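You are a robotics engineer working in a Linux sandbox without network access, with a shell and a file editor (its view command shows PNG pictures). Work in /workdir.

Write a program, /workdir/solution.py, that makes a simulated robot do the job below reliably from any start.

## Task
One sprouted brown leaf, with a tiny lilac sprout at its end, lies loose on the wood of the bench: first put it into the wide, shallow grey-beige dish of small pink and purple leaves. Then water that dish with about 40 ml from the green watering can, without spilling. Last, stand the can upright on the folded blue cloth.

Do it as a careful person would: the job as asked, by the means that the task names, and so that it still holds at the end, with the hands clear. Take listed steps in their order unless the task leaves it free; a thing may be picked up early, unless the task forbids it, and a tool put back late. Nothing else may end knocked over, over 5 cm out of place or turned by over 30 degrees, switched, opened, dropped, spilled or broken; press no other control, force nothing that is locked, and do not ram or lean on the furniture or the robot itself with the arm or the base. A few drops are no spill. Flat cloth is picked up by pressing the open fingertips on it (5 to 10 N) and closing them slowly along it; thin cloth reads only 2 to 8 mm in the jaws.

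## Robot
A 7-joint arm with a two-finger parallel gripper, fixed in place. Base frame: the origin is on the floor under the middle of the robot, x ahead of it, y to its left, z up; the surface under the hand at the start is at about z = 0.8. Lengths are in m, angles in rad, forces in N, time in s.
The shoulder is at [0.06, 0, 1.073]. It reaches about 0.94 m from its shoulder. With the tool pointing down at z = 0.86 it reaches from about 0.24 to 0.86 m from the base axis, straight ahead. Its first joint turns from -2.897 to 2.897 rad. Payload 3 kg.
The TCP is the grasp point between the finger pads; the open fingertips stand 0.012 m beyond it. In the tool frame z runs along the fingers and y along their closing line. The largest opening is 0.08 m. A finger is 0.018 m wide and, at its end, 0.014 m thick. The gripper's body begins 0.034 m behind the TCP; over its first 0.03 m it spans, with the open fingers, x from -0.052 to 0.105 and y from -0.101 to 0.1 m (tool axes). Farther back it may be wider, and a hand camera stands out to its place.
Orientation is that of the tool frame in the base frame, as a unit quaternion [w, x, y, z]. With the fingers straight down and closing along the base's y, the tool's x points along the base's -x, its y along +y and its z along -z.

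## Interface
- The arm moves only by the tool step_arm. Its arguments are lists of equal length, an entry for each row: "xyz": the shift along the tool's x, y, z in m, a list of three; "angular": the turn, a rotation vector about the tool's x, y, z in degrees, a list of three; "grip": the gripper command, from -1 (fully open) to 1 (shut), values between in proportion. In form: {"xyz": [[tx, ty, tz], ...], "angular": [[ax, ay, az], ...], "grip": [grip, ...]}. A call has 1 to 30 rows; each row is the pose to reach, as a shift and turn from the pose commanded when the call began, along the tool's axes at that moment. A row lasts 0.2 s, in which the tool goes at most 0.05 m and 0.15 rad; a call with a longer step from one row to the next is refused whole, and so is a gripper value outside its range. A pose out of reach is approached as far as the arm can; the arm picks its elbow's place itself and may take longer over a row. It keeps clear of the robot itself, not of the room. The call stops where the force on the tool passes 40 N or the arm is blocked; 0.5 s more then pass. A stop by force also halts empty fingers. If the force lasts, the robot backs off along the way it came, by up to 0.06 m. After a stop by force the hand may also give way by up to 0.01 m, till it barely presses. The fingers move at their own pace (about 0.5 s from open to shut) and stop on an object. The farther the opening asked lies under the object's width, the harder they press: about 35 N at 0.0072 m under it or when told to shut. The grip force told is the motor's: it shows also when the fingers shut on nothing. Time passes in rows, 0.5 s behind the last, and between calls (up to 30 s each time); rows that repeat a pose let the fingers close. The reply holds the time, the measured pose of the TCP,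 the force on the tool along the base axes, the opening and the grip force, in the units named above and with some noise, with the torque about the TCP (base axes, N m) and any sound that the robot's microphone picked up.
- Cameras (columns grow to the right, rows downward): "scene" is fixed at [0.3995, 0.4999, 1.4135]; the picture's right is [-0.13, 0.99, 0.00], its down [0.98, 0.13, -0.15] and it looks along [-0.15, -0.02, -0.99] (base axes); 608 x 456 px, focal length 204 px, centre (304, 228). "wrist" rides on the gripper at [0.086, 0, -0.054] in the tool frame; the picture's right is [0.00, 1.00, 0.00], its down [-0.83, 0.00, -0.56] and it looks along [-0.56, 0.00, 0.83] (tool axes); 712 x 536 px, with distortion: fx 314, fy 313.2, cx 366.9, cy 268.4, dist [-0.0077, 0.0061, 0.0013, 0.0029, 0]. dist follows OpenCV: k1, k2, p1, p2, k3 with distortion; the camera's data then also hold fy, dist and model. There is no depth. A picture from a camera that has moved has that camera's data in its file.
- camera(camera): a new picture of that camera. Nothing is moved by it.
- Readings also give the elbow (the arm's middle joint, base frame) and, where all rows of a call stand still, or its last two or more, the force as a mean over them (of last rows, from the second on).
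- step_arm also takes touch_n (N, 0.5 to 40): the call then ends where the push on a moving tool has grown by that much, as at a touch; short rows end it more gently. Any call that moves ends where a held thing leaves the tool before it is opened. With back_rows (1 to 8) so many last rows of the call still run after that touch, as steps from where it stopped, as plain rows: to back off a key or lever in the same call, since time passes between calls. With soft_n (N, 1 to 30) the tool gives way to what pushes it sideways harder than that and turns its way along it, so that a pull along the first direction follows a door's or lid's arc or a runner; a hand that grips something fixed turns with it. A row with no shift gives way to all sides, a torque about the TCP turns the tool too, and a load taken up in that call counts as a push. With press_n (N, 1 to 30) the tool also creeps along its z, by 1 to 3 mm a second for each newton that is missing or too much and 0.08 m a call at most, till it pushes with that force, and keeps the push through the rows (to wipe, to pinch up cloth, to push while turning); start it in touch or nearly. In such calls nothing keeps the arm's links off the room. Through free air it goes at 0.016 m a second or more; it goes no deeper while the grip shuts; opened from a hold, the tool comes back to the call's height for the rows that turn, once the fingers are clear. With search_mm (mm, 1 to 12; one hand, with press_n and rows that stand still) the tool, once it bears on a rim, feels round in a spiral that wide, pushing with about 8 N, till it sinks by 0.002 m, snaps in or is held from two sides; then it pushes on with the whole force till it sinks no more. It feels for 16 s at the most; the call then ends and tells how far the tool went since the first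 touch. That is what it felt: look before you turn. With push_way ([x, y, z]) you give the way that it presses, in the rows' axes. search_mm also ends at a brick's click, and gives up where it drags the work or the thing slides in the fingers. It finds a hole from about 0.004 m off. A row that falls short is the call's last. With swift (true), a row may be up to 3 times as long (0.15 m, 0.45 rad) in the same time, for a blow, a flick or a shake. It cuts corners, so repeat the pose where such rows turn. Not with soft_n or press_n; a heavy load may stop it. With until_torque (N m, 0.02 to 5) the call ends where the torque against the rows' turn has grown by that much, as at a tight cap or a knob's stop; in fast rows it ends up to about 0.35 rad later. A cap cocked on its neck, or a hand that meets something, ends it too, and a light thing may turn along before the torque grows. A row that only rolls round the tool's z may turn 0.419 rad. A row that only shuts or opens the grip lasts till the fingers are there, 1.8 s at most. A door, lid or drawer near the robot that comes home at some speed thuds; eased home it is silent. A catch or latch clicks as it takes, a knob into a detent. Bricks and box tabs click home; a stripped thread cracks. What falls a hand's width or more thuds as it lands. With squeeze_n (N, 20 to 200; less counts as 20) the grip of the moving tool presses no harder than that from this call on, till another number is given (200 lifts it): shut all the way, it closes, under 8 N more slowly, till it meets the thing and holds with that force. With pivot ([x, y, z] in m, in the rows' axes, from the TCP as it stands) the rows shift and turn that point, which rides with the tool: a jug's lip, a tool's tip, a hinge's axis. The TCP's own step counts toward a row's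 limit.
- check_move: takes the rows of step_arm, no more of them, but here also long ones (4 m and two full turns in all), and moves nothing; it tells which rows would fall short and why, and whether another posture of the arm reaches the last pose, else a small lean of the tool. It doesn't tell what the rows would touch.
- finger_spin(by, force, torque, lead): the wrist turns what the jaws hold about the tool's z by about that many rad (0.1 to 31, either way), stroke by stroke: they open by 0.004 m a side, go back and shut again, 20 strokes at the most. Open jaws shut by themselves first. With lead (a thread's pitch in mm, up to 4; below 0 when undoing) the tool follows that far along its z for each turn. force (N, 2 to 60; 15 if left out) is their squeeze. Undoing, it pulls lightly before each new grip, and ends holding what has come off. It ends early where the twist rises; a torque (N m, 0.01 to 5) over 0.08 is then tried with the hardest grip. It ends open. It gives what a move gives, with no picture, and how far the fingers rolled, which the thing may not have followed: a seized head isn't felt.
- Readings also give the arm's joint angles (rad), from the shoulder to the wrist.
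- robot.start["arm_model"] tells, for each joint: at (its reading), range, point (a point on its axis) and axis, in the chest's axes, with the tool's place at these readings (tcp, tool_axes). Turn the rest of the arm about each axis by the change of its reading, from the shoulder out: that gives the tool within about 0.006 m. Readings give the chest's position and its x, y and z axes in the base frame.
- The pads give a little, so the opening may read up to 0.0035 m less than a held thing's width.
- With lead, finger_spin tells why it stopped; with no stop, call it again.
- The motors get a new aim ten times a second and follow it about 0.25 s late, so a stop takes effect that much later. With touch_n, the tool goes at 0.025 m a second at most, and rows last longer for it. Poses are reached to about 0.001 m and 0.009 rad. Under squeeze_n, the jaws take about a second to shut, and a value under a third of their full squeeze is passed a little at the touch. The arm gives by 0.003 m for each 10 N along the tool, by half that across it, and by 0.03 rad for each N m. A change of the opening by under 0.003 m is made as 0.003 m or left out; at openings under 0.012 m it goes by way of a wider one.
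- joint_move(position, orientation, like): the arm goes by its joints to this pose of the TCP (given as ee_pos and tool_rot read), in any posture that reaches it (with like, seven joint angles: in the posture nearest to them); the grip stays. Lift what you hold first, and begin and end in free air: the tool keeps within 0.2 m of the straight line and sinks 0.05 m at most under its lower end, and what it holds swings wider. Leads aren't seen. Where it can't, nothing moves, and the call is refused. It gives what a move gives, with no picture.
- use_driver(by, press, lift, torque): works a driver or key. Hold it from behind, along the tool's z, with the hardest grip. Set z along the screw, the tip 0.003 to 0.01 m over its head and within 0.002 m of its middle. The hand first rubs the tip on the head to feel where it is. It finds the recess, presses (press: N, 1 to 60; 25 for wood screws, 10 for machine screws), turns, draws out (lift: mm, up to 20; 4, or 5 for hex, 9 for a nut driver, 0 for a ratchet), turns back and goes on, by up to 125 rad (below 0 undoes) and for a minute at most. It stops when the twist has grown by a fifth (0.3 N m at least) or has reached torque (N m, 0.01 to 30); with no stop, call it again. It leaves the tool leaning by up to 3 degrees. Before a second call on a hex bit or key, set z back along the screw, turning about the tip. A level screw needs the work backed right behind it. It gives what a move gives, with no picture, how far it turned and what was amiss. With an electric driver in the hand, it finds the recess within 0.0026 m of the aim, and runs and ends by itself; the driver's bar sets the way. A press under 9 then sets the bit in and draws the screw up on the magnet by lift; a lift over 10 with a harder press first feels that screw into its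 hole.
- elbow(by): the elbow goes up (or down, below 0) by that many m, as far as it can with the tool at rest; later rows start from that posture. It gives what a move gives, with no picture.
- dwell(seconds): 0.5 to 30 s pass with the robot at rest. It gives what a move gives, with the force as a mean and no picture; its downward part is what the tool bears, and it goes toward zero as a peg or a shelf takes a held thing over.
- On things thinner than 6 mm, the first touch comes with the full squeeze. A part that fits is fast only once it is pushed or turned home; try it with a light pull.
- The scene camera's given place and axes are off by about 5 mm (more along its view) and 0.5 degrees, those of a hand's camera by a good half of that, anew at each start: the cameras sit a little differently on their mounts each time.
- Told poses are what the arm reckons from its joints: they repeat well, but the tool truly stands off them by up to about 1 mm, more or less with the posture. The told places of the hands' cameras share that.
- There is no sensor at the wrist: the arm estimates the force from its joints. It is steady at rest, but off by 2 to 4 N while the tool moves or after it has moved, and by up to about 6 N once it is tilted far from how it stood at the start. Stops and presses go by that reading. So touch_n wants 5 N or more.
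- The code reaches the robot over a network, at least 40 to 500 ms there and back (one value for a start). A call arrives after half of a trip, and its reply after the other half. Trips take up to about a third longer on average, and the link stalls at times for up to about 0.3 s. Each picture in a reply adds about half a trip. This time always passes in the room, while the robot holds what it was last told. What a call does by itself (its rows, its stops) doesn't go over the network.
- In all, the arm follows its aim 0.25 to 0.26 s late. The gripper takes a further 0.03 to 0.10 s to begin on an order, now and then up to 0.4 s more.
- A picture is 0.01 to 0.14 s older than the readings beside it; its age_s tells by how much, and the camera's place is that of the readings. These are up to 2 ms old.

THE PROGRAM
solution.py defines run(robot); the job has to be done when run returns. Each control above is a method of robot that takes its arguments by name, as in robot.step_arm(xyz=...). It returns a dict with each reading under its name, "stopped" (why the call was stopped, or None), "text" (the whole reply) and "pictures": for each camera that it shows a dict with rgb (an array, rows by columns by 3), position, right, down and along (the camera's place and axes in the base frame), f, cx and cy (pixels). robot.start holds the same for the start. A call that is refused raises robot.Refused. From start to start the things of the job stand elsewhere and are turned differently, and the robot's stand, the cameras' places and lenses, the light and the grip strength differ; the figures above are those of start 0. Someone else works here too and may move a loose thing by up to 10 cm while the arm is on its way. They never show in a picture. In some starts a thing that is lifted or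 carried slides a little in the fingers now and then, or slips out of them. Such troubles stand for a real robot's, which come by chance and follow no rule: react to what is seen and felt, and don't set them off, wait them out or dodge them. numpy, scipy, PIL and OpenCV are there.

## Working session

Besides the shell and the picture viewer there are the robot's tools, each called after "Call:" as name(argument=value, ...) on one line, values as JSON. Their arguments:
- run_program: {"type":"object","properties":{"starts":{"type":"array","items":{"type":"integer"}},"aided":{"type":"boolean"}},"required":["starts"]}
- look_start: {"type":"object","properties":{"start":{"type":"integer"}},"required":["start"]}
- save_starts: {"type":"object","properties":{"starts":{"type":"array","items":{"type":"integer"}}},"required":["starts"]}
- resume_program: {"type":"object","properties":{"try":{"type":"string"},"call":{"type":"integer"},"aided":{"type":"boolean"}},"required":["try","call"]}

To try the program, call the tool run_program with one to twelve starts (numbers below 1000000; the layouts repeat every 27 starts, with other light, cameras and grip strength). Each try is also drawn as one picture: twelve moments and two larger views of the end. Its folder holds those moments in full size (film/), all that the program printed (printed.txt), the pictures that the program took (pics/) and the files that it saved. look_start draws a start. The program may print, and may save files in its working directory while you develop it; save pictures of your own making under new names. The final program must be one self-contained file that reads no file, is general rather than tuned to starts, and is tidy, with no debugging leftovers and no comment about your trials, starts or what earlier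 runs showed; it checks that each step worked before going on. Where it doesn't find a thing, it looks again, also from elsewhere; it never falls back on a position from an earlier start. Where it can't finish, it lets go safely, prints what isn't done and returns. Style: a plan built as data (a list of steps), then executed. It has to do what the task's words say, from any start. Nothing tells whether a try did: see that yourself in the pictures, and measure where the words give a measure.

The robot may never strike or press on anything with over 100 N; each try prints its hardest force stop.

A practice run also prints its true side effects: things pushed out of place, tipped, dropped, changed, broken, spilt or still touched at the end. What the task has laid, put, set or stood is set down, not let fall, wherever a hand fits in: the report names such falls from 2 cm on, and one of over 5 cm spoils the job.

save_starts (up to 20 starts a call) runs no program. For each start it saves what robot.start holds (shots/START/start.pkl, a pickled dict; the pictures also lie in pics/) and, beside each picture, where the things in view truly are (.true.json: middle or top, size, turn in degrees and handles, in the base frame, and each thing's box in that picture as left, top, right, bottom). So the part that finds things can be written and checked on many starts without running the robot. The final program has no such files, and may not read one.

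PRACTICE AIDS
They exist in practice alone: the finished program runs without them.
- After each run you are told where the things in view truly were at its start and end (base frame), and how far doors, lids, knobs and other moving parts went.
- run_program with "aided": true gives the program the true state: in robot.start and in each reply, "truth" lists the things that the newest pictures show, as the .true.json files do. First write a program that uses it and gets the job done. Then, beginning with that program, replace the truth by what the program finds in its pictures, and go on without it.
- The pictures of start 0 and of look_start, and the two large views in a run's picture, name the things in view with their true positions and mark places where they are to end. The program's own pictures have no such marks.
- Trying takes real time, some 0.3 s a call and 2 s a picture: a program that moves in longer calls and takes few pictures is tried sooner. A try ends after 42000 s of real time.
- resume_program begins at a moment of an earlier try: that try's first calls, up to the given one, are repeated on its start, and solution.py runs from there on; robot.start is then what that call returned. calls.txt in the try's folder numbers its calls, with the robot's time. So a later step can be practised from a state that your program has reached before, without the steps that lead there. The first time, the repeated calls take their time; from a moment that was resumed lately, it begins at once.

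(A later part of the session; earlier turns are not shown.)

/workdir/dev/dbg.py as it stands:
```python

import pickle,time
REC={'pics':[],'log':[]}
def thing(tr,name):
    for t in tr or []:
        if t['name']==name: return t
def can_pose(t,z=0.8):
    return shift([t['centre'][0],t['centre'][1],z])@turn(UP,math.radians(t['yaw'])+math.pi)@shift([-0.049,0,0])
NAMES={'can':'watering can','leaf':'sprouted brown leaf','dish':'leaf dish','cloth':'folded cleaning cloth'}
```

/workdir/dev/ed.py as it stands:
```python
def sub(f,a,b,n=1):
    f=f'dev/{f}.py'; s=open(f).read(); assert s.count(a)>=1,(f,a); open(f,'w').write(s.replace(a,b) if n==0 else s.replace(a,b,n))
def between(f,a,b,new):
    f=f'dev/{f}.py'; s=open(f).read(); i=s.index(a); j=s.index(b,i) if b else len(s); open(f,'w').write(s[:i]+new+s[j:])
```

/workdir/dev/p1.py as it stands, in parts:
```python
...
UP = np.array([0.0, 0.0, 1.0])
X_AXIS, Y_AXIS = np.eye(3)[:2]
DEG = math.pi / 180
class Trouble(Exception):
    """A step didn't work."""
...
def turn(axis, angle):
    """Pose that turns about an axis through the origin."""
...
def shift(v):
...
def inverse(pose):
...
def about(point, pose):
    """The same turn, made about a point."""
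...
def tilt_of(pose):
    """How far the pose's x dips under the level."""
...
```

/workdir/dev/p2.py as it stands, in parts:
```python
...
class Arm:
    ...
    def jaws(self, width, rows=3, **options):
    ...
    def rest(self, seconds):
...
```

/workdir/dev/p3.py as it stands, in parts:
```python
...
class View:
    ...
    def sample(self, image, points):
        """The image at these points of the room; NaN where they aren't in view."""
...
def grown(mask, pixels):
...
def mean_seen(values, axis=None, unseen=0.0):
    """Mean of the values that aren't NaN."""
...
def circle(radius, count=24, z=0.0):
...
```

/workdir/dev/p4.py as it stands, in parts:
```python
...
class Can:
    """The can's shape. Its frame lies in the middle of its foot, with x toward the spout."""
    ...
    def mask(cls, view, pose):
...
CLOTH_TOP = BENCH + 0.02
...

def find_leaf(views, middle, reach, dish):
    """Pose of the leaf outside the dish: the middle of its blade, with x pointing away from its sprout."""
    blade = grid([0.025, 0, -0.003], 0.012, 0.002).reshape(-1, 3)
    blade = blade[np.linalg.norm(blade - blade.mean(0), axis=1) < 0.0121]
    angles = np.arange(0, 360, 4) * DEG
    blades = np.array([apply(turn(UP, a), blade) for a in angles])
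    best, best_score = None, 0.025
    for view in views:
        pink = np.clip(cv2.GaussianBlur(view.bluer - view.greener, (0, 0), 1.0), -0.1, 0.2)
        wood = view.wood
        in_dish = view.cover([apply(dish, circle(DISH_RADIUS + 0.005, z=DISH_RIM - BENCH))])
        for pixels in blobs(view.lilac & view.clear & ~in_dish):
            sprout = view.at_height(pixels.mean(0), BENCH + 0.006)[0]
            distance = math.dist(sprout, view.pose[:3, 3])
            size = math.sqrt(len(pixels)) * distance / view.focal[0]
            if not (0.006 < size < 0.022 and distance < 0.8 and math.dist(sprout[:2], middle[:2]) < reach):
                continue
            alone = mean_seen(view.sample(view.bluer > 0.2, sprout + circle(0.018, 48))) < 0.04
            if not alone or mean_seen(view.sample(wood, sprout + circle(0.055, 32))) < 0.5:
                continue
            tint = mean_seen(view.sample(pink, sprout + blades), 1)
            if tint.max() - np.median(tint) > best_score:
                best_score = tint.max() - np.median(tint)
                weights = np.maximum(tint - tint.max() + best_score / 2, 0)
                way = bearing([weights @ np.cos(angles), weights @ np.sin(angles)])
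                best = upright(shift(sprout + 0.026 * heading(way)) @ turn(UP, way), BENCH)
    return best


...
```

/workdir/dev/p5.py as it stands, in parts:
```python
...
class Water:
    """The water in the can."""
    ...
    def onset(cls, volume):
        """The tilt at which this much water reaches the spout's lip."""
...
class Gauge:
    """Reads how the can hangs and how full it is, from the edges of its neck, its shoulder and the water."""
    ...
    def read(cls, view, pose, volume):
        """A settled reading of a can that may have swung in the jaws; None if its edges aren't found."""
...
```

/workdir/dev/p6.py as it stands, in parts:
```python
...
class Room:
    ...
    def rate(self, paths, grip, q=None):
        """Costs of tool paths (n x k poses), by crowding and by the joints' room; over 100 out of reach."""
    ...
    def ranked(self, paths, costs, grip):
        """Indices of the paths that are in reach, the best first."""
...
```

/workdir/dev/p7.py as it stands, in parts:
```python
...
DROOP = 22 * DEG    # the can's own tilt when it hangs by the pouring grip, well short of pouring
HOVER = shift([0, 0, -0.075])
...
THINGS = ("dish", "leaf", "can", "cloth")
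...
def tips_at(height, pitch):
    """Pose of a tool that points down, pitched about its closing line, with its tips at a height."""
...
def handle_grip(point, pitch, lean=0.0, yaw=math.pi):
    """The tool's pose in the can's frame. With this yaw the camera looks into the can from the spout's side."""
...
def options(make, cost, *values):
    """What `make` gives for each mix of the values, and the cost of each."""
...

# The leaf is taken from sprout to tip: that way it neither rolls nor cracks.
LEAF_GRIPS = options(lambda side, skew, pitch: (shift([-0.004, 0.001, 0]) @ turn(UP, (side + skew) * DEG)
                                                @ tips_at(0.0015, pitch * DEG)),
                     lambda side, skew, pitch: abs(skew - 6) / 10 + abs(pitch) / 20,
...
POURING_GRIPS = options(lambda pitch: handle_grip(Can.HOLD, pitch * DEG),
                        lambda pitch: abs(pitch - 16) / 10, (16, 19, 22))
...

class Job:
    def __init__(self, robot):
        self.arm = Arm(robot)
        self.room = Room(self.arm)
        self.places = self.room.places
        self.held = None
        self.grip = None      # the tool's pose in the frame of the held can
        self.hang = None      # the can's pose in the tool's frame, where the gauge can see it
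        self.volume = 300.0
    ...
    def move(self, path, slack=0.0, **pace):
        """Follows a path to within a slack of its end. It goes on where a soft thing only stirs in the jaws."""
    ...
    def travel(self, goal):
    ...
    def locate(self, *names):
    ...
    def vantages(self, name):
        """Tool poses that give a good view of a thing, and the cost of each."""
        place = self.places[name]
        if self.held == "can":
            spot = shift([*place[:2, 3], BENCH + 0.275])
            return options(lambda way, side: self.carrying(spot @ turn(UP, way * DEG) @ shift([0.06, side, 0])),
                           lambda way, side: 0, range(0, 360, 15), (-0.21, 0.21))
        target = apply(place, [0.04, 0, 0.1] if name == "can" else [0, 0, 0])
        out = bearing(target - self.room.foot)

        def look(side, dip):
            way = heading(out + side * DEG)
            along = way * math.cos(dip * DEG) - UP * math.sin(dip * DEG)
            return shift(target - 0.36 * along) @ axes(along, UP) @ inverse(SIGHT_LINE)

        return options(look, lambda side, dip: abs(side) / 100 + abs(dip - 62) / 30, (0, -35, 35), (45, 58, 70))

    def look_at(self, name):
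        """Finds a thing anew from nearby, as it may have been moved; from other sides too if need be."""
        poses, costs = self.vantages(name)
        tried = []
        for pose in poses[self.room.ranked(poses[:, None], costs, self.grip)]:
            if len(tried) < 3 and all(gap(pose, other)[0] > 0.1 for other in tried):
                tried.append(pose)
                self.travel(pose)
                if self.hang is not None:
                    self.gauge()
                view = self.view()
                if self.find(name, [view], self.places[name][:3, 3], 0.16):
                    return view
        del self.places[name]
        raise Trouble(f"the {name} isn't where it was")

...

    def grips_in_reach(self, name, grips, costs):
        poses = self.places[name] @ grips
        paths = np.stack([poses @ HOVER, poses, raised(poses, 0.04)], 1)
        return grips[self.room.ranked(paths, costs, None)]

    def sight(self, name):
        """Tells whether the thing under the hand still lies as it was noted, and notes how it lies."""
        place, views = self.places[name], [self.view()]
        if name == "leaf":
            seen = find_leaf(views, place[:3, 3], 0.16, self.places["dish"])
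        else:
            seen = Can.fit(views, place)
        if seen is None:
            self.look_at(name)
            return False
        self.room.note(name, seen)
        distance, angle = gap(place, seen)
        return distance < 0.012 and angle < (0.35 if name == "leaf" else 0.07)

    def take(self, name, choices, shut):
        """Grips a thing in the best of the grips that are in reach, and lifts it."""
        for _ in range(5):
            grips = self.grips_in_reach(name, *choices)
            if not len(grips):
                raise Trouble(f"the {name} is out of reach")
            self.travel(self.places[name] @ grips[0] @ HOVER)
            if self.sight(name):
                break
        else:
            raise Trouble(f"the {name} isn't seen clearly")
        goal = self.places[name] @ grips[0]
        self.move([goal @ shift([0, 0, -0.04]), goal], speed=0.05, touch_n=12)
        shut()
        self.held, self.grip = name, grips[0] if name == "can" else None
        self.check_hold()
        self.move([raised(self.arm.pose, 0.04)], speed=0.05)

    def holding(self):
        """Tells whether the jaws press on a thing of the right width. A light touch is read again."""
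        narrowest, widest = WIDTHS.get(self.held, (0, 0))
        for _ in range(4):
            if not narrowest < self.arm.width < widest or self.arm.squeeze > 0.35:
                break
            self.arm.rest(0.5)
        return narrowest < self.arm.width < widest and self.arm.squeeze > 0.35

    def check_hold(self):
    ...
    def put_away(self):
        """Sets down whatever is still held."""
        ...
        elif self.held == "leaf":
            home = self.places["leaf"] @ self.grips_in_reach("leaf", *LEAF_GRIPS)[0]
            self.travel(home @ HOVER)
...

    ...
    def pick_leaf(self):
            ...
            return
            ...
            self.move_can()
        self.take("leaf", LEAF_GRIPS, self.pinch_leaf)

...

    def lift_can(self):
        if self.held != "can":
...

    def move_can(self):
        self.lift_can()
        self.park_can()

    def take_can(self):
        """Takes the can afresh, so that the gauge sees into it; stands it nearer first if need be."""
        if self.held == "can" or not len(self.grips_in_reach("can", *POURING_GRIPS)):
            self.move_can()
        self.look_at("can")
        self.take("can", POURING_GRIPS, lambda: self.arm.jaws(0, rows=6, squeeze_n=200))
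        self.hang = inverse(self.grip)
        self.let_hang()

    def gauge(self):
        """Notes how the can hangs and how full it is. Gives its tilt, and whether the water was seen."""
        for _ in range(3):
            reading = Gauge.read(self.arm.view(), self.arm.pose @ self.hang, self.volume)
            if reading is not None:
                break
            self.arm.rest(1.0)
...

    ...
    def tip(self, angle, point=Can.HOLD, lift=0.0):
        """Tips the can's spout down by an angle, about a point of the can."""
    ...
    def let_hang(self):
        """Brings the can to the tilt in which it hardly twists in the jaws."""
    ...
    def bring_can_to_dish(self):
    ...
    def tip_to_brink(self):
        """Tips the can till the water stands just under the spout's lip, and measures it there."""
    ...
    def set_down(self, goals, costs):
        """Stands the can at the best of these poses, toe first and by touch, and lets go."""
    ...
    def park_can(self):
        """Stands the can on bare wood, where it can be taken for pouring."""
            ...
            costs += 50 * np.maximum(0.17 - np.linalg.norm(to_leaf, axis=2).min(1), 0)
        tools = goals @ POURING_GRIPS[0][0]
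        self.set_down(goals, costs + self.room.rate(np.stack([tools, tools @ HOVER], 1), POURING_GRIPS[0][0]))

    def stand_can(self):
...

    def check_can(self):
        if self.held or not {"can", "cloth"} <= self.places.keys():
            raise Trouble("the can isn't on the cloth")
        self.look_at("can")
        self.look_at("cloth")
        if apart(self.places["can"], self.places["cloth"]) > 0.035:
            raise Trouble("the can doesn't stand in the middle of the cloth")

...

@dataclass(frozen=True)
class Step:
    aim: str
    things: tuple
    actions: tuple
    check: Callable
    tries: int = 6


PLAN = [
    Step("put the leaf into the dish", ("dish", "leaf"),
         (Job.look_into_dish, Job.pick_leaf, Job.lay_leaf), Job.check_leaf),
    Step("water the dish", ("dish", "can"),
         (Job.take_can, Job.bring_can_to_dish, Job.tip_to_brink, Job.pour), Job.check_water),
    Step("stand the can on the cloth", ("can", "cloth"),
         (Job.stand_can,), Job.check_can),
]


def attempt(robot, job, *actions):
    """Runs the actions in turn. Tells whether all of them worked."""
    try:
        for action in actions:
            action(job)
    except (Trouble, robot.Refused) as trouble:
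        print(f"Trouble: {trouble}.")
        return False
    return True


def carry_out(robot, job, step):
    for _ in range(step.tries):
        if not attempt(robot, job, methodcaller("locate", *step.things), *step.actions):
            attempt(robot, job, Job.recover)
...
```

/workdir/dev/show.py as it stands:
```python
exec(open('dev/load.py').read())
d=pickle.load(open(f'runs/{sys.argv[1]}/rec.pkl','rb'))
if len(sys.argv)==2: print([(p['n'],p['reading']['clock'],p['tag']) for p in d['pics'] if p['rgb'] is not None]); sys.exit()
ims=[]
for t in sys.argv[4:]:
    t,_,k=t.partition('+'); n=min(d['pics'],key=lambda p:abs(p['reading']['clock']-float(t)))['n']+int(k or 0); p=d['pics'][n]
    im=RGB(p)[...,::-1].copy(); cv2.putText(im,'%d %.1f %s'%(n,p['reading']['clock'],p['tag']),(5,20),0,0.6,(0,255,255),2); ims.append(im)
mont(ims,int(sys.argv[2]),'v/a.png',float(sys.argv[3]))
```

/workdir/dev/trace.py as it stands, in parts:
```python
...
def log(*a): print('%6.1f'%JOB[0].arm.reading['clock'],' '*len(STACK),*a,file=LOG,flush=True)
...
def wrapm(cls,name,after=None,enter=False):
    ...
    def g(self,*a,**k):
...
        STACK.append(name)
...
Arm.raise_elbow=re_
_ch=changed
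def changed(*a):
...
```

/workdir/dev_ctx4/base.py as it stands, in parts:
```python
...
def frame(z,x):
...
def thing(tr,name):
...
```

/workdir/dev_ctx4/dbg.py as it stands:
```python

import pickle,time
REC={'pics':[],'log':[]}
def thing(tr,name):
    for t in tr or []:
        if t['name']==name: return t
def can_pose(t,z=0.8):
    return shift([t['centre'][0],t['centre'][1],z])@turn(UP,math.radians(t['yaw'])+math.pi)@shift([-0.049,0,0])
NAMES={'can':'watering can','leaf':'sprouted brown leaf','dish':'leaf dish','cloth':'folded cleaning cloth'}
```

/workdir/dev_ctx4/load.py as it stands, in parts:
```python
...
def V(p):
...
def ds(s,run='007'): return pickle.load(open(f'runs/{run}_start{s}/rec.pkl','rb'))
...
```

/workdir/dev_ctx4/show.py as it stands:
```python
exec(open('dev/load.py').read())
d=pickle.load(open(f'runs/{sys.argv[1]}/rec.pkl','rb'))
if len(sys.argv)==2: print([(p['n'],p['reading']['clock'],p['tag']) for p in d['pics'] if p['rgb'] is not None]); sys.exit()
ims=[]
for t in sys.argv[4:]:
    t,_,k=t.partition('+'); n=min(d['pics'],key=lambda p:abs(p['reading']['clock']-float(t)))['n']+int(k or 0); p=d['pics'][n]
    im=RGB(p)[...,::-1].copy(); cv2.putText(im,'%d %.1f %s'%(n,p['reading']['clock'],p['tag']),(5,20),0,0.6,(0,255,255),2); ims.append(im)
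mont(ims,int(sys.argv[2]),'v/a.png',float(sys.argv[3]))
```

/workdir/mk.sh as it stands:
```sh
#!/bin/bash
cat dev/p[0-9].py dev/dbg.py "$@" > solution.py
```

```bash
cd /workdir && python dev/sum.py 027; cat > dev/g.sh <<'EOF'
grep -E "gauge|tip |!!|> (take|recover|park|pour|set|look_at|search)" runs/$1/log.txt | sed 's/gauge tilt//; s/off.*Fz.*//; s/pitch /p/; s/UNSEEN/U/; s/{.*}//' | tr -s ' ' | tr '\n' '|' | cut -c${2:-1-2500}; echo
EOF
bash dev/g.sh 027_start26 1-4300; python dev/show.py 027_start26 | tr -d "'" | tail -c 900
```

```text
13 V 252 pitch 16..16 unseen 0 surv 2 park 0 dishlooks 1 notfound 1 sightF 0 0 pinch ['1.7'] chg ['0.97'] cost 0.97 !! 0
16 V 328 pitch 16..18 unseen 0 surv 1 park 0 dishlooks 1 notfound 0 sightF 0 0 pinch ['1.8'] chg ['0.96'] cost 0.4 !! 0
26 V 331 pitch 21..33 unseen 28 surv 1 park 2 dishlooks 1 notfound 6 sightF 0 0 pinch ['2.4'] chg ['0.88'] cost 1.09 !! 15
8 V 333 pitch 15..16 unseen 0 surv 2 park 1 dishlooks 1 notfound 1 sightF 0 0 pinch ['1.3'] chg ['0.88'] cost 0.6 !! 0
 0.0 > search dish leaf can cloth| 4.0 > look_at dish| 8.7 > take leaf| 40.5 > take_can| 40.5 > look_at can| 44.8 > take can| 61.9 15.9 V 300.0 U p31.8 | 64.7 tip 5.00 | 64.7 20.8 V 300.0 U p32.1 | 66.7 tip 0.00 | 66.7 > look_at dish| 69.5 22.2 V 300.0 U p32.3 | 77.1 21.6 V 300.0 U p31.9 | 79.3 21.9 V 300.0 U p32.1 | 81.5 21.8 V 300.0 U p32.0 | 83.8 21.9 V 300.0 U p32.1 | 86.0 22.0 V 300.0 U p32.2 | 86.0 !! tip_to_brink the water in the can isn't seen| 86.0 > recover| 86.0 21.8 V 300.0 U p32.1 | 88.5 tip 0.00 | 88.5 !! check_water the dish hasn't got its water| 88.5 > take_can| 88.5 > park_can| 88.5 > set_down| 97.3 22.7 V 300.0 U p32.9 | 101.6 tip -22.70 | 103.8 -0.2 V 300.0 U p32.9 | 109.1 > look_at can| 115.1 > take can| 132.6 14.9 V 300.0 U p31.0 | 135.5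 tip 5.00 | 135.5 20.3 V 300.0 U p31.4 | 137.3 tip 0.00 | 137.3 > look_at dish| 140.6 22.0 V 300.0 U p31.3 | 147.7 22.1 V 300.0 U p31.2 | 149.9 22.2 V 300.0 U p31.3 | 152.1 22.1 V 300.0 U p31.2 | 154.3 22.2 V 300.0 U p31.4 | 156.6 22.1 V 300.0 U p31.2 | 156.6 !! tip_to_brink the water in the can isn't seen| 156.6 > recover| 156.6 22.1 V 300.0 U p31.3 | 159.0 tip -0.13 | 159.0 !! check_water the dish hasn't got its water| 159.0 > take_can| 159.0 > park_can| 159.0 > set_down| 167.6 22.7 V 300.0 U p31.8 | 171.8 tip -22.70 | 173.8 -0.4 V 300.0 U p31.9 | 179.1 > look_at can| 185.1 > take can| 202.6 5.3 V 300.0 U p20.9 | 205.5 tip 5.00 | 205.5 11.0 V 300.0 U p22.0 | 208.3 tip 5.00 | 208.3 16.2 V 300.0 U p22.3 | 211.1 tip 5.00 | 211.1 21.4 V 300.0 U p22.6 | 213.1 tip 0.00 | 213.1 > look_at dish| 216.1 21.9 V 300.0 U p22.3 | 223.7 22.1 V 331.2 p22.5 | 226.6 tip 5.00 | 228.2 27.2 V 331.0 p22.5 | 230.2 tip 4.37 | 231.8 31.6 V 333.0 p22.6 | 234.0 31.6 V 335.0 p22.7 | 236.2 31.5 V 334.2 p22.6 | 238.5 31.5 V 334.1 p22.6 | 240.7 31.6 V 335.7 p22.6 | 240.7 > pour| 240.7 31.4 V 338.5 p22.5 | 243.2 tip 0.70 | 244.6 32.1 V 334.3 p22.6 | 246.6 32.3 V 330.9 p22.8 | 248.6 32.4 V 329.9 p22.9 | 250.6 32.0 V 334.4 p22.6 | 252.4 tip 0.70 | 253.8 32.8 V 333.2 p22.5 | 255.9 32.9 V 331.4 p22.7 | 257.9 32.9 V 333.2 p22.7 | 259.7 tip 0.70 | 261.1 33.6 V 332.7 p22.6 | 263.2 33.6 V 335.8 p22.6 | 265.2 33.6 V 333.0 p22.6 | 267.0 tip 0.70 | 268.4 34.4 V 324.1 p22.7 | 270.4 34.2 V 319.4 p22.6 | 272.5 34.1 V 321.6 p22.5 | 274.5 34.2 V 318.2 p22.5 | 276.3 tip 0.53 | 277.8 35.0 V 306.2 p22.8 | 279.8 35.0 V 305.1 p22.7 | 281.8 35.0 V 299.7 p22.8 | 283.8 34.9 V 294.7 p22.7 | 285.7 tip -4.00 | 287.4 30.8 V 289.9 p22.4 | 289.6 30.7 V 290.3 p22.4 | 291.8 30.8 V 288.1 p22.4 | 294.0 30.8 V 287.0 p22.4 | 294.0 30.7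 V 292.3 p22.4 | 297.7 tip -8.74 | 297.7 > look_at cloth| 302.0 21.5 V 296.0 p22.2 | 302.0 > set_down| 321.8 22.9 V 281.3 p23.2 | 326.2 tip -22.89 | 328.1 1.8 V 281.3 U p25.0 | 333.3 > look_at can| 338.1 > look_at cloth| 341.1 !! look_at the cloth isn't where it was| 341.1 > search can cloth| 344.3 > look_at cloth| 347.4 !! look_at the cloth isn't where it was| 347.4 > recover| 352.2 !! check_can the can isn't on the cloth| 352.2 > search can cloth| 354.6 > look_at cloth| 357.7 !! look_at the cloth isn't where it was| 357.7 > recover| 362.4 !! check_can the can isn't on the cloth| 362.4 > search can cloth| 364.8 > look_at cloth| 367.9 !! look_at the cloth isn't where it was| 367.9 > recover| 372.7 !! check_can the can isn't on the cloth| 372.7 > search can cloth| 375.1 > look_at cloth| 378.4 !! look_at the cloth isn't where it was| 378.4 > recover| 383.1 !! check_can the can isn't on the cloth| 383.1 > search can cloth| 385.5 > look_at cloth| 388.6 !! look_at the cloth isn't where it was| 388.6 > recover| 393.4 !! check_can the can isn't on the cloth|

, (40, 216.1, bring_can_to_dish/look_at), (41, 223.7, tip_to_brink/gauge), (42, 228.2, tip_to_brink/gauge), (43, 231.8, tip_to_brink/gauge), (44, 234.0, tip_to_brink/gauge), (45, 236.2, tip_to_brink/gauge), (46, 238.5, tip_to_brink/gauge), (47, 240.7, tip_to_brink/gauge), (48, 240.7, pour/gauge), (52, 250.6, pour/gauge), (56, 261.1, pour/gauge), (60, 270.4, pour/gauge), (64, 279.8, pour/gauge), (68, 289.6, pour/gauge), (72, 302.0, stand_can/look_at/gauge), (73, 302.0, stand_can/look_at), (74, 321.8, stand_can/set_down/gauge), (75, 328.1, stand_can/set_down/gauge), (76, 338.1, check_can/look_at), (77, 341.1, check_can/look_at), (78, 344.3, search), (79, 347.4, stand_can/look_at), (80, 354.6, search), (81, 357.7, stand_can/look_at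), (82, 364.8, search), (83, 367.9, stand_can/look_at), (84, 375.1, search), (85, 378.4, stand_can/look_at), (86, 385.5, search), (87, 388.6, stand_can/look_at)]
```

```bash
cd /workdir && python dev/show.py 027_start26 4 0.5 338.1 341.1 344.3 302+1; grep -A7 "> check_can" runs/027_start26/log.txt | head -3; grep -A4 "338.1.*look_at cloth" runs/027_start26/log.txt | tr -s ' '; grep -B2 "False False" runs/027_start{8,13}/log.txt | cut -c1-150 | tr -s ' '
```

```text
 333.3  > check_can
 333.3   > look_at can
 333.3    ranked 8 of 9 2 [0.4  1.53 1.64]
 338.1 > look_at cloth
 338.1 ranked 5 of 9 2 [0.32 1.7 1.71]
 341.1 travel [82. 28. 30. 82. 0. 6.] route 0 cost 0.11 len 0.11 q [ 1.62 -0.83 -0.16 2.7 -0.11 1.37 0.12]
 341.1 find cloth False False 
 341.1 !! look_at the cloth isn't where it was
runs/027_start8/log.txt- 3.9 find dish (0.243 0.872 0.800 h0) [1. 0.479 0.434 0.192]
runs/027_start8/log.txt- 3.9 find leaf (0.285 0.571 0.800 h35) 
runs/027_start8/log.txt: 3.9 find can False False 
--
runs/027_start13/log.txt- 4.0 find dish (0.289 0.818 0.800 h0) [1. 0.555 0.47 0.164]
runs/027_start13/log.txt- 4.0 find leaf (0.332 0.516 0.800 h-2) 
runs/027_start13/log.txt: 4.0 find can False False 
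```

View /workdir/v/a.png

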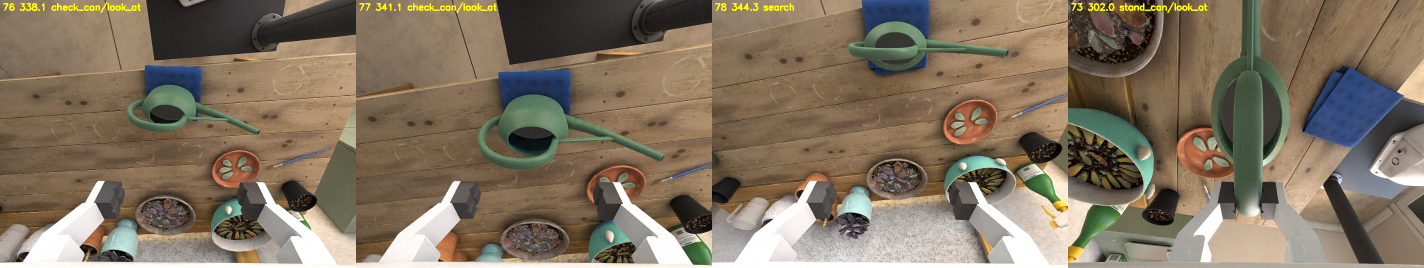

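```bash
cd /workdir && cat > dev/t15.py <<'EOF'
exec(open('dev/load.py').read())
from PIL import Image
np.set_printoptions(precision=1,suppress=True,linewidth=200)
P0=Gauge.PLAY.copy()
for run,s in (('027',26),('027',16),('027',8),('027',13)):
    d=ds(s,run); fs=sorted(glob.glob(f'runs/{run}_start{s}/pics/*wrist.png'))
    ps_=[p for p in d['pics'] if 'pour' in p['tag'] and 'let_hang' not in p['tag'] or 'brink' in p['tag']]
    k=[i for i,p in enumerate(ps_) if 'pour' in p['tag']][0]; ps_=ps_[k-5:]
    vs=[V(dict(p,rgb=np.array(Image.open(fs[p['n']+1]).convert('RGB')))) for p in ps_]
    for name,play in (('free',P0),('firm',P0*[0.02,0.02,0.02,0.01,0.01,0.02]),('pitch',P0*[0.02,0.02,0.02,0.01,1,0.02])):
        Gauge.PLAY=P0; r=Gauge.read(vs[0],ps_[0]['pose']@ps_[0]['hang'],ps_[0]['volume']); hang=inverse(ps_[0]['pose'])@r.pose; vol=r.volume; Gauge.PLAY=play; o=[]
        for v,p in zip(vs,ps_):
            r=Gauge.read(v,p['pose']@hang,vol)
            if r is None: o.append(0); continue
            hang=inverse(p['pose'])@r.pose; vol=r.volume or vol; o.append(r.volume or 0)
        print(s,name,np.round(o).astype(int))
    print('   F',np.array([p['reading'].get('mean force',[0,0,0])[2]*102 for p in ps_]).round().astype(int))
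EOF
python dev/t15.py
```

```text
26 free [333 335 334 334 336 338 334 331 330 334 333 331 333 333 336 333 324 319 322 318 306 305 300 295 290 290 288 287]
26 firm [333 333 332 333 333 333 335 334 336 335 329 330 331 331 331 331 326 320 315 315 308 304 299 292 286 285 282 284]
26 pitch [333 333 332 334 333 333 334 334 336 335 329 330 331 331 331 331 326 319 315 315 308 304 298 292 286 285 282 285]
   F [-416 -417 -421 -428 -429 -429 -502 -501 -500 -495 -509 -510 -511 -486 -484 -483 -458 -452 -448 -441 -475 -465 -454 -449 -447 -446 -442 -443]
16 free [334 336 336 336 337 336 330 330 333 328 331 328 316 311 307 302 299 296 294 295 292]
16 firm [334 334 335 337 335 337 344 344 346 346 344 341 337 333 327 322 318 309 307 308 306]
16 pitch [334 334 336 337 335 337 344 344 346 343 342 339 335 331 325 320 314 306 305 305 304]
   F [-417 -421 -416 -411 -410 -410 -346 -347 -345 -369 -363 -358 -269 -265 -258 -252 -246 -328 -329 -330 -328]
8 free [337 337 337 340 339 338 338 339 337 339 336 337 337 332 331 328 327 326 327 321 316 309 306 303 301 300 301 301 301]
8 firm [337 337 337 338 337 337 332 332 331 331 326 328 327 322 319 316 316 315 316 308 301 296 293 291 289 287 286 287 287]
8 pitch [337 337 337 338 337 337 332 332 331 331 326 328 327 322 319 316 316 315 316 308 302 296 293 291 289 288 287 288 288]
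   F [-561 -561 -560 -557 -555 -555 -523 -525 -523 -524 -502 -503 -504 -541 -538 -534 -531 -529 -528 -416 -409 -403 -395 -390 -391 -426 -427 -427 -427]
13 free [256 256 256 256 256 256 255 256 256 255 255 255 251 245 243 244 244 237 230 224 223 223 223 223 223 223 223 223 223 219 215 216 216 215]
13 firm [256 256 256 256 256 256 256 256 256 257 257 258 252 246 244 245 245 237 230 225 224 223 223 224 224 224 224 223 224 220 216 216 216 216]
13 pitch [256 256 256 256 256 256 256 256 256 257 257 258 252 246 244 245 245 237 230 225 224 223 223 224 224 224 224 223 224 220 216 216 216 216]
   F [-251 -247 -247 -249 -247 -247 -195 -194 -190 -225 -230 -225 -269 -265 -263 -266 -263 -272 -264 -258 -254 -257 -256 -254 -256 -260 -259 -258 -260 -286 -354 -352 -352 -348]
```

```bash
cd /workdir
python - <<'EOF'
exec(open('dev/ed.py').read())
f='p7'
between(f,'# The leaf is taken from sprout','class Job:','''@dataclass(frozen=True)
class Hold:
    """A way to take a thing. All poses are in the thing's frame."""
    thing: str
    grips: np.ndarray    # of the tool
    costs: np.ndarray
    lift: tuple = (shift(0.04 * UP),)    # of the thing on its way up

    def paths(self, place):
        """For each grip, the tool's poses on the way down and up again."""
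        return np.stack([place @ self.grips @ HOVER, place @ self.grips, place @ self.lift[-1] @ self.grips], -3)


# The leaf is taken from sprout to tip: that way it neither rolls nor cracks.
LEAF_HOLD = Hold("leaf", *options(
    lambda side, skew, pitch: shift([-0.004, 0.001, 0]) @ turn(UP, (side + skew) * DEG) @ tips_at(0.0015, pitch * DEG),
    lambda side, skew, pitch: abs(skew - 6) / 10 + abs(pitch) / 20,
    (90, -90), (6, 0, 12), (0, -10, 10, -20, 20)))

# For pouring the can is held behind its middle, and so it is rocked up over its toe.
POURING_HOLD = Hold("can", *options(
    lambda pitch: handle_grip(Can.HOLD, pitch * DEG),
    lambda pitch: abs(pitch - 16) / 10,
    (16, 19, 22)),
    lift=tuple(about(Can.TOE + 0.09 * UP, turn(Y_AXIS, tilt)) for tilt in np.linspace(0, DROOP, 7)[1:]))

CARRYING_HOLD = Hold("can", *options(
    lambda pitch, lean, yaw: handle_grip(Can.BALANCE, pitch * DEG, lean * DEG, yaw),
    lambda pitch, lean, yaw: abs(pitch) / 50 + abs(lean) / 6,
    range(-50, 51, 10), range(-30, 31, 5), (0, math.pi)))


''')
between(f,'    def grips_in_reach(','    def sight(','''    def grips_in_reach(self, hold):
        return hold.grips[self.room.ranked(hold.paths(self.places[hold.thing]), hold.costs, None)]

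''')
between(f,'    def take(','    def holding(','''    def take(self, hold, shut):
        """Grips a thing in the best of the grips that are in reach, and lifts it."""
        name = hold.thing
        for _ in range(5):
            grips = self.grips_in_reach(hold)
            if not len(grips):
                raise Trouble(f"the {name} is out of reach")
            self.travel(self.places[name] @ grips[0] @ HOVER)
            if self.sight(name):
                break
        else:
            raise Trouble(f"the {name} isn't seen clearly")
        place, grip = self.places[name], grips[0]
        self.move([place @ grip @ shift(-0.04 * UP), place @ grip], speed=0.05, touch_n=12)
        shut()
        self.held = name
        self.grip = grip if name == "can" else None
        self.hang = inverse(grip) if hold is POURING_HOLD else None
        self.check_hold()
        self.move([place @ step @ grip for step in hold.lift], speed=0.05, spin=0.2)

''')
sub(f,'self.grips_in_reach("leaf", *LEAF_GRIPS)','self.grips_in_reach(LEAF_HOLD)',0)
sub(f,'self.take("leaf", LEAF_GRIPS,','self.take(LEAF_HOLD,')
between(f,'    def lift_can(','    def gauge(','''    def move_can(self):
        if self.held != "can":
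            self.look_at("can")
            self.take(CARRYING_HOLD, lambda: self.arm.jaws(0, rows=6, squeeze_n=20))
        self.park_can()

    def take_can(self):
        """Takes the can afresh, so that the gauge sees into it; stands it nearer first if need be."""
        if self.held == "can" or not len(self.grips_in_reach(POURING_HOLD)):
            self.move_can()
        self.look_at("can")
        self.take(POURING_HOLD, lambda: self.arm.jaws(0, rows=6, squeeze_n=200))
        self.let_hang()

    def hold_can(self):
        if self.hang is None:
            self.take_can()

''')
sub(f,'''        tools = goals @ POURING_GRIPS[0][0]
        self.set_down(goals, costs + self.room.rate(np.stack([tools, tools @ HOVER], 1), POURING_GRIPS[0][0]))''','''        self.set_down(goals, costs + self.room.rate(POURING_HOLD.paths(goals[:, None])[:, 0], POURING_HOLD.grips[0]))''')
sub(f,'''        self.lift_can()
        self.set_down(''','''        self.set_down(''')
between(f,'    def check_can(','\n\n# -----','''    def check_can(self):
        if self.held or "can" not in self.places:
            raise Trouble("the can isn't on the cloth")
        view = self.look_at("can")
        if not on_cloth(view, self.places["can"]):
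            raise Trouble("the can doesn't stand in the middle of the cloth")
''')
sub(f,'(Job.stand_can,), Job.check_can','(Job.hold_can, Job.stand_can), Job.check_can')
sub(f,'''        return options(look, lambda side, dip: abs(side) / 100 + abs(dip - 62) / 30, (0, -35, 35), (45, 58, 70))''','''        return options(look, lambda side, dip: abs(side) / 100 + abs(dip - 62) / 30,
                       (0, -35, 35, -70, 70), (45, 58, 70, 85))''')
sub(f,'''        """Finds a thing anew from nearby, as it may have been moved; from other sides too if need be."""
''','''        """Finds a thing anew from nearby, as it may have been moved; from other sides too if need be."""
        self.locate(name)
''')
sub('p4','def find_leaf(','''def on_cloth(view, can):
    """Tells whether a standing can has blue all round its foot, and none farther out."""
    blue = np.where(grown(Can.mask(view, can), 2), np.nan, view.blue)
    middle = [*can[:2, 3], CLOTH_TOP]
    near, far = (mean_seen(view.sample(blue, middle + circle(radius, 72))) for radius in (0.07, 0.155))
    return near > 0.5 and far < 0.03


def find_leaf(''')
sub('trace',"_ch=changed","""_oc=on_cloth
def on_cloth(view,can):
    blue = np.where(grown(Can.mask(view, can), 2), np.nan, view.blue)
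    log('on_cloth',np.array([mean_seen(view.sample(blue, [*can[:2, 3], CLOTH_TOP] + circle(r, 72))) for r in (0.06,0.07,0.08,0.14,0.155)])); return _oc(view,can)
_ch=changed""")
sub('trace',"if enter: name=='search' and all(x in self.places for x in a) or log('>',name,*[x for x in a if isinstance(x,str)])","if enter: name=='search' and all(x in self.places for x in a) or log('>',name,*[getattr(x,'thing',x) for x in a if isinstance(x,(str,Hold))])")
EOF
cat > dev/e9.py <<'EOF'
def _run(robot):
    J=Job(robot); A=J.arm; J.locate(*THINGS); J.places.pop('leaf')
    J.take_can(); J.bring_can_to_dish(); J.tip_to_brink(); out=[]
    for add in (5.0,):
        J.tip(add*DEG)
        for k in range(30):
            A.rest(0.5); v=A.view(); out.append((A.reading['clock'],A.reading['mean force'][2],len(REC['pics'])-1))
    pickle.dump(out,open('out.pkl','wb'))
    J.let_hang(); J.stand_can(); J.check_can()
EOF
./mk.sh dev/trace.py dev/e9.py; python -c "import solution"; rm -f log.txt
```

```text
(no output)
```

Call:
run_program(starts=[16,26,8], aided=true)

```text
start 16: the program ran to its end; ended at 118 s after 109 calls; force stops 0; side effects: none; picture: runs/028_start16/film.png
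truly, at the start (base frame, m): sprouted brown leaf middle [0.26, 0.539, 0.809], turned -109.0 degrees; leaf dish middle [0.244, 0.825, 0.819], turned 0.0 degrees; watering can middle [0.581, 0.558, 0.894], turned 141.0 degrees; folded cleaning cloth middle [0.109, 0.339, 0.81], turned -144.0 degrees; callused leaf middle [-0.011, 0.567, 0.809], turned 0.0 degrees; callused leaf middle [-0.003, 0.596, 0.81], turned 0.0 degrees; callused leaf middle [-0.061, 0.566, 0.809], turned 0.0 degrees; wide clay saucer middle [-0.04, 0.595, 0.811], turned 0.0 degrees; callused leaf middle [-0.016, 0.624, 0.808], turned 0.0 degrees
truly, at the end (base frame, m): sprouted brown leaf middle [0.26, 0.539, 0.809], turned -109.0 degrees; leaf dish middle [0.244, 0.825, 0.819], turned 0.0 degrees; watering can middle [0.149, 0.336, 0.914], turned 169.0 degrees; folded cleaning cloth middle [0.109, 0.339, 0.81], turned -144.0 degrees

start 26: the program ran to its end; ended at 148 s after 108 calls; force stops 0; side effects: none; picture: runs/028_start26/film.png
truly, at the start (base frame, m): sprouted brown leaf middle [0.245, 0.535, 0.809], turned -24.0 degrees; leaf dish middle [0.194, 0.825, 0.819], turned 0.0 degrees; watering can middle [0.475, 0.568, 0.894], turned -178.0 degrees; folded cleaning cloth middle [0.111, 0.314, 0.81], turned 174.0 degrees; callused leaf middle [-0.111, 0.566, 0.809], turned 0.0 degrees; callused leaf middle [-0.061, 0.567, 0.809], turned 0.0 degrees; callused leaf middle [-0.13, 0.596, 0.81], turned 0.0 degrees; wide clay saucer middle [-0.09, 0.595, 0.811], turned 0.0 degrees; callused leaf middle [-0.053, 0.596, 0.81], turned 0.0 degrees; callused leaf middle [-0.066, 0.624, 0.808], turned 0.0 degrees; bare long green leaf middle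 [-0.12, 0.759, 0.873], turned 0.0 degrees; leaf brush middle [-0.31, 0.57, 0.805], turned 20.0 degrees; sprouted yellowed leaf middle [-0.099, 0.768, 0.874], turned 0.0 degrees; sprouted long green leaf middle [-0.138, 0.768, 0.875], turned 0.0 degrees; sprouted long green leaf middle [-0.076, 0.772, 0.874], turned 0.0 degrees; sprouted shrivelled leaf middle [-0.158, 0.776, 0.873], turned 1.0 degrees
truly, at the end (base frame, m): sprouted brown leaf middle [0.245, 0.535, 0.809], turned -24.0 degrees; leaf dish middle [0.194, 0.825, 0.819], turned 0.0 degrees; watering can middle [0.146, 0.306, 0.914], turned 159.0 degrees; folded cleaning cloth middle [0.111, 0.314, 0.81], turned 174.0 degrees

start 8: the program ran to its end; ended at 149 s after 122 calls; force stops 0; side effects: none; picture: runs/028_start8/film.png
truly, at the start (base frame, m): sprouted brown leaf middle [0.279, 0.567, 0.809], turned -101.0 degrees; leaf dish middle [0.244, 0.875, 0.819], turned 0.0 degrees; watering can middle [0.714, 0.521, 0.894], turned 131.0 degrees; folded cleaning cloth middle [0.443, 0.474, 0.81], turned 85.0 degrees; bare green leaf middle [0.265, 0.788, 0.821], turned 0.0 degrees
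truly, at the end (base frame, m): sprouted brown leaf middle [0.279, 0.567, 0.809], turned -101.0 degrees; leaf dish middle [0.244, 0.875, 0.819], turned 0.0 degrees; watering can middle [0.47, 0.503, 0.914], turned -140.0 degrees; folded cleaning cloth middle [0.443, 0.474, 0.81], turned 85.0 degrees
```

```bash
cd /workdir && cat > dev/t16.py <<'EOF'
exec(open('dev/load.py').read())
np.set_printoptions(precision=1,suppress=True,linewidth=220)
run=sys.argv[1]
for s in sys.argv[2:]:
    d=ds(s,run); out=pickle.load(open(f'runs/{run}_start{s}/out.pkl','rb')); p0=d['pics'][out[0][2]]; hang=p0['hang']; vol=p0['volume']; R=[]
    for t,F,n in out:
        p=d['pics'][n]; r=Gauge.read(V(p),p['pose']@hang,vol); hang=inverse(p['pose'])@r.pose; vol=r.volume or vol
        R.append((t,F/9.81*1000,vol,tilt_of(r.pose)/DEG,p.get('age_s',0)))
    R=np.array(R); t,F,Vv,tl,age=R.T
    print(s,'V0 %.0f'%p0['volume'],'dt %.2f'%np.diff(t).mean(),'tilt %.1f %.1f'%(tl[:3].mean(),tl[-5:].mean()),'onset(Vend) %.1f'%(Water.onset(Vv[-5:].mean())/DEG))
    print('  V',Vv.round().astype(int)); print('  F',(Vv[-8:].mean()+F[-8:].mean()-F).round().astype(int))
EOF
python dev/t16.py 028 16 26 8; grep -h on_cloth runs/028*/log.txt;  bash dev/g.sh 028_start26 1-900
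```

```text
16 V0 332 dt 1.23 tilt 36.9 36.5 onset(Vend) 37.1
  V [318 303 293 284 274 266 258 250 243 237 230 225 222 221 221 220 220 221 220 220 220 220 221 220 220 221 220 220 220 220]
  F [326 314 303 290 281 272 265 255 250 242 237 234 232 231 232 230 224 223 225 224 224 224 224 223 225 223 220 216 215 216]
26 V0 334 dt 1.80 tilt 36.7 36.8 onset(Vend) 37.1
  V [316 300 285 271 259 249 240 232 225 221 220 220 220 221 221 220 221 220 221 221 220 221 220 220 220 221 221 220 221 220]
  F [323 307 286 273 260 251 245 241 238 236 235 234 233 232 232 228 227 222 222 223 227 227 225 223 222 219 219 217 217 219]
8 V0 339 dt 1.15 tilt 36.8 36.7 onset(Vend) 37.3
  V [321 310 299 289 279 270 263 253 247 241 236 229 225 222 220 217 217 216 217 216 217 216 216 216 216 216 216 216 216 216]
  F [320 306 296 285 273 262 255 247 239 231 229 221 220 215 209 207 208 209 210 213 214 214 216 215 215 216 215 218 218 217]
 117.8   on_cloth [1.    1.    0.811 0.    0.   ]
 147.8   on_cloth [1.    0.897 0.765 0.    0.   ]
 149.1   on_cloth [1.    1.    0.639 0.    0.   ]
 0.0 > search dish leaf can cloth| 4.0 > take_can| 4.0 > look_at can| 8.2 > take can| 26.4 21.0 V 339.2 p15.3 | 28.2 tip 0.00 | 28.2 > look_at dish| 33.2 22.6 V 341.6 p15.6 | 40.3 22.2 V 332.0 p15.5 | 43.1 tip 5.00 | 44.7 26.8 V 333.6 p15.6 | 47.6 tip 4.73 | 49.2 31.6 V 335.0 p15.7 | 51.4 31.6 V 336.5 p15.7 | 53.7 31.6 V 335.2 p15.7 | 55.9 31.6 V 332.9 p15.7 | 58.1 31.7 V 332.6 p15.8 | 60.9 tip 5.00 | 114.5 36.8 V 220.7 p15.7 | 118.6 tip -14.78 | 118.6 > look_at cloth| 122.8 21.3 V 231.1 p15.2 | 122.8 > set_down| 131.9 22.4 V 222.1 p15.8 | 136.2 tip -22.45 | 138.1 0.0 V 211.6 p15.7 | 143.4 > look_at can|
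```

```bash
cd /workdir
./mk.sh dev/trace.py; python -c "import solution"; rm -f log.txt
```

```text
(no output)
```

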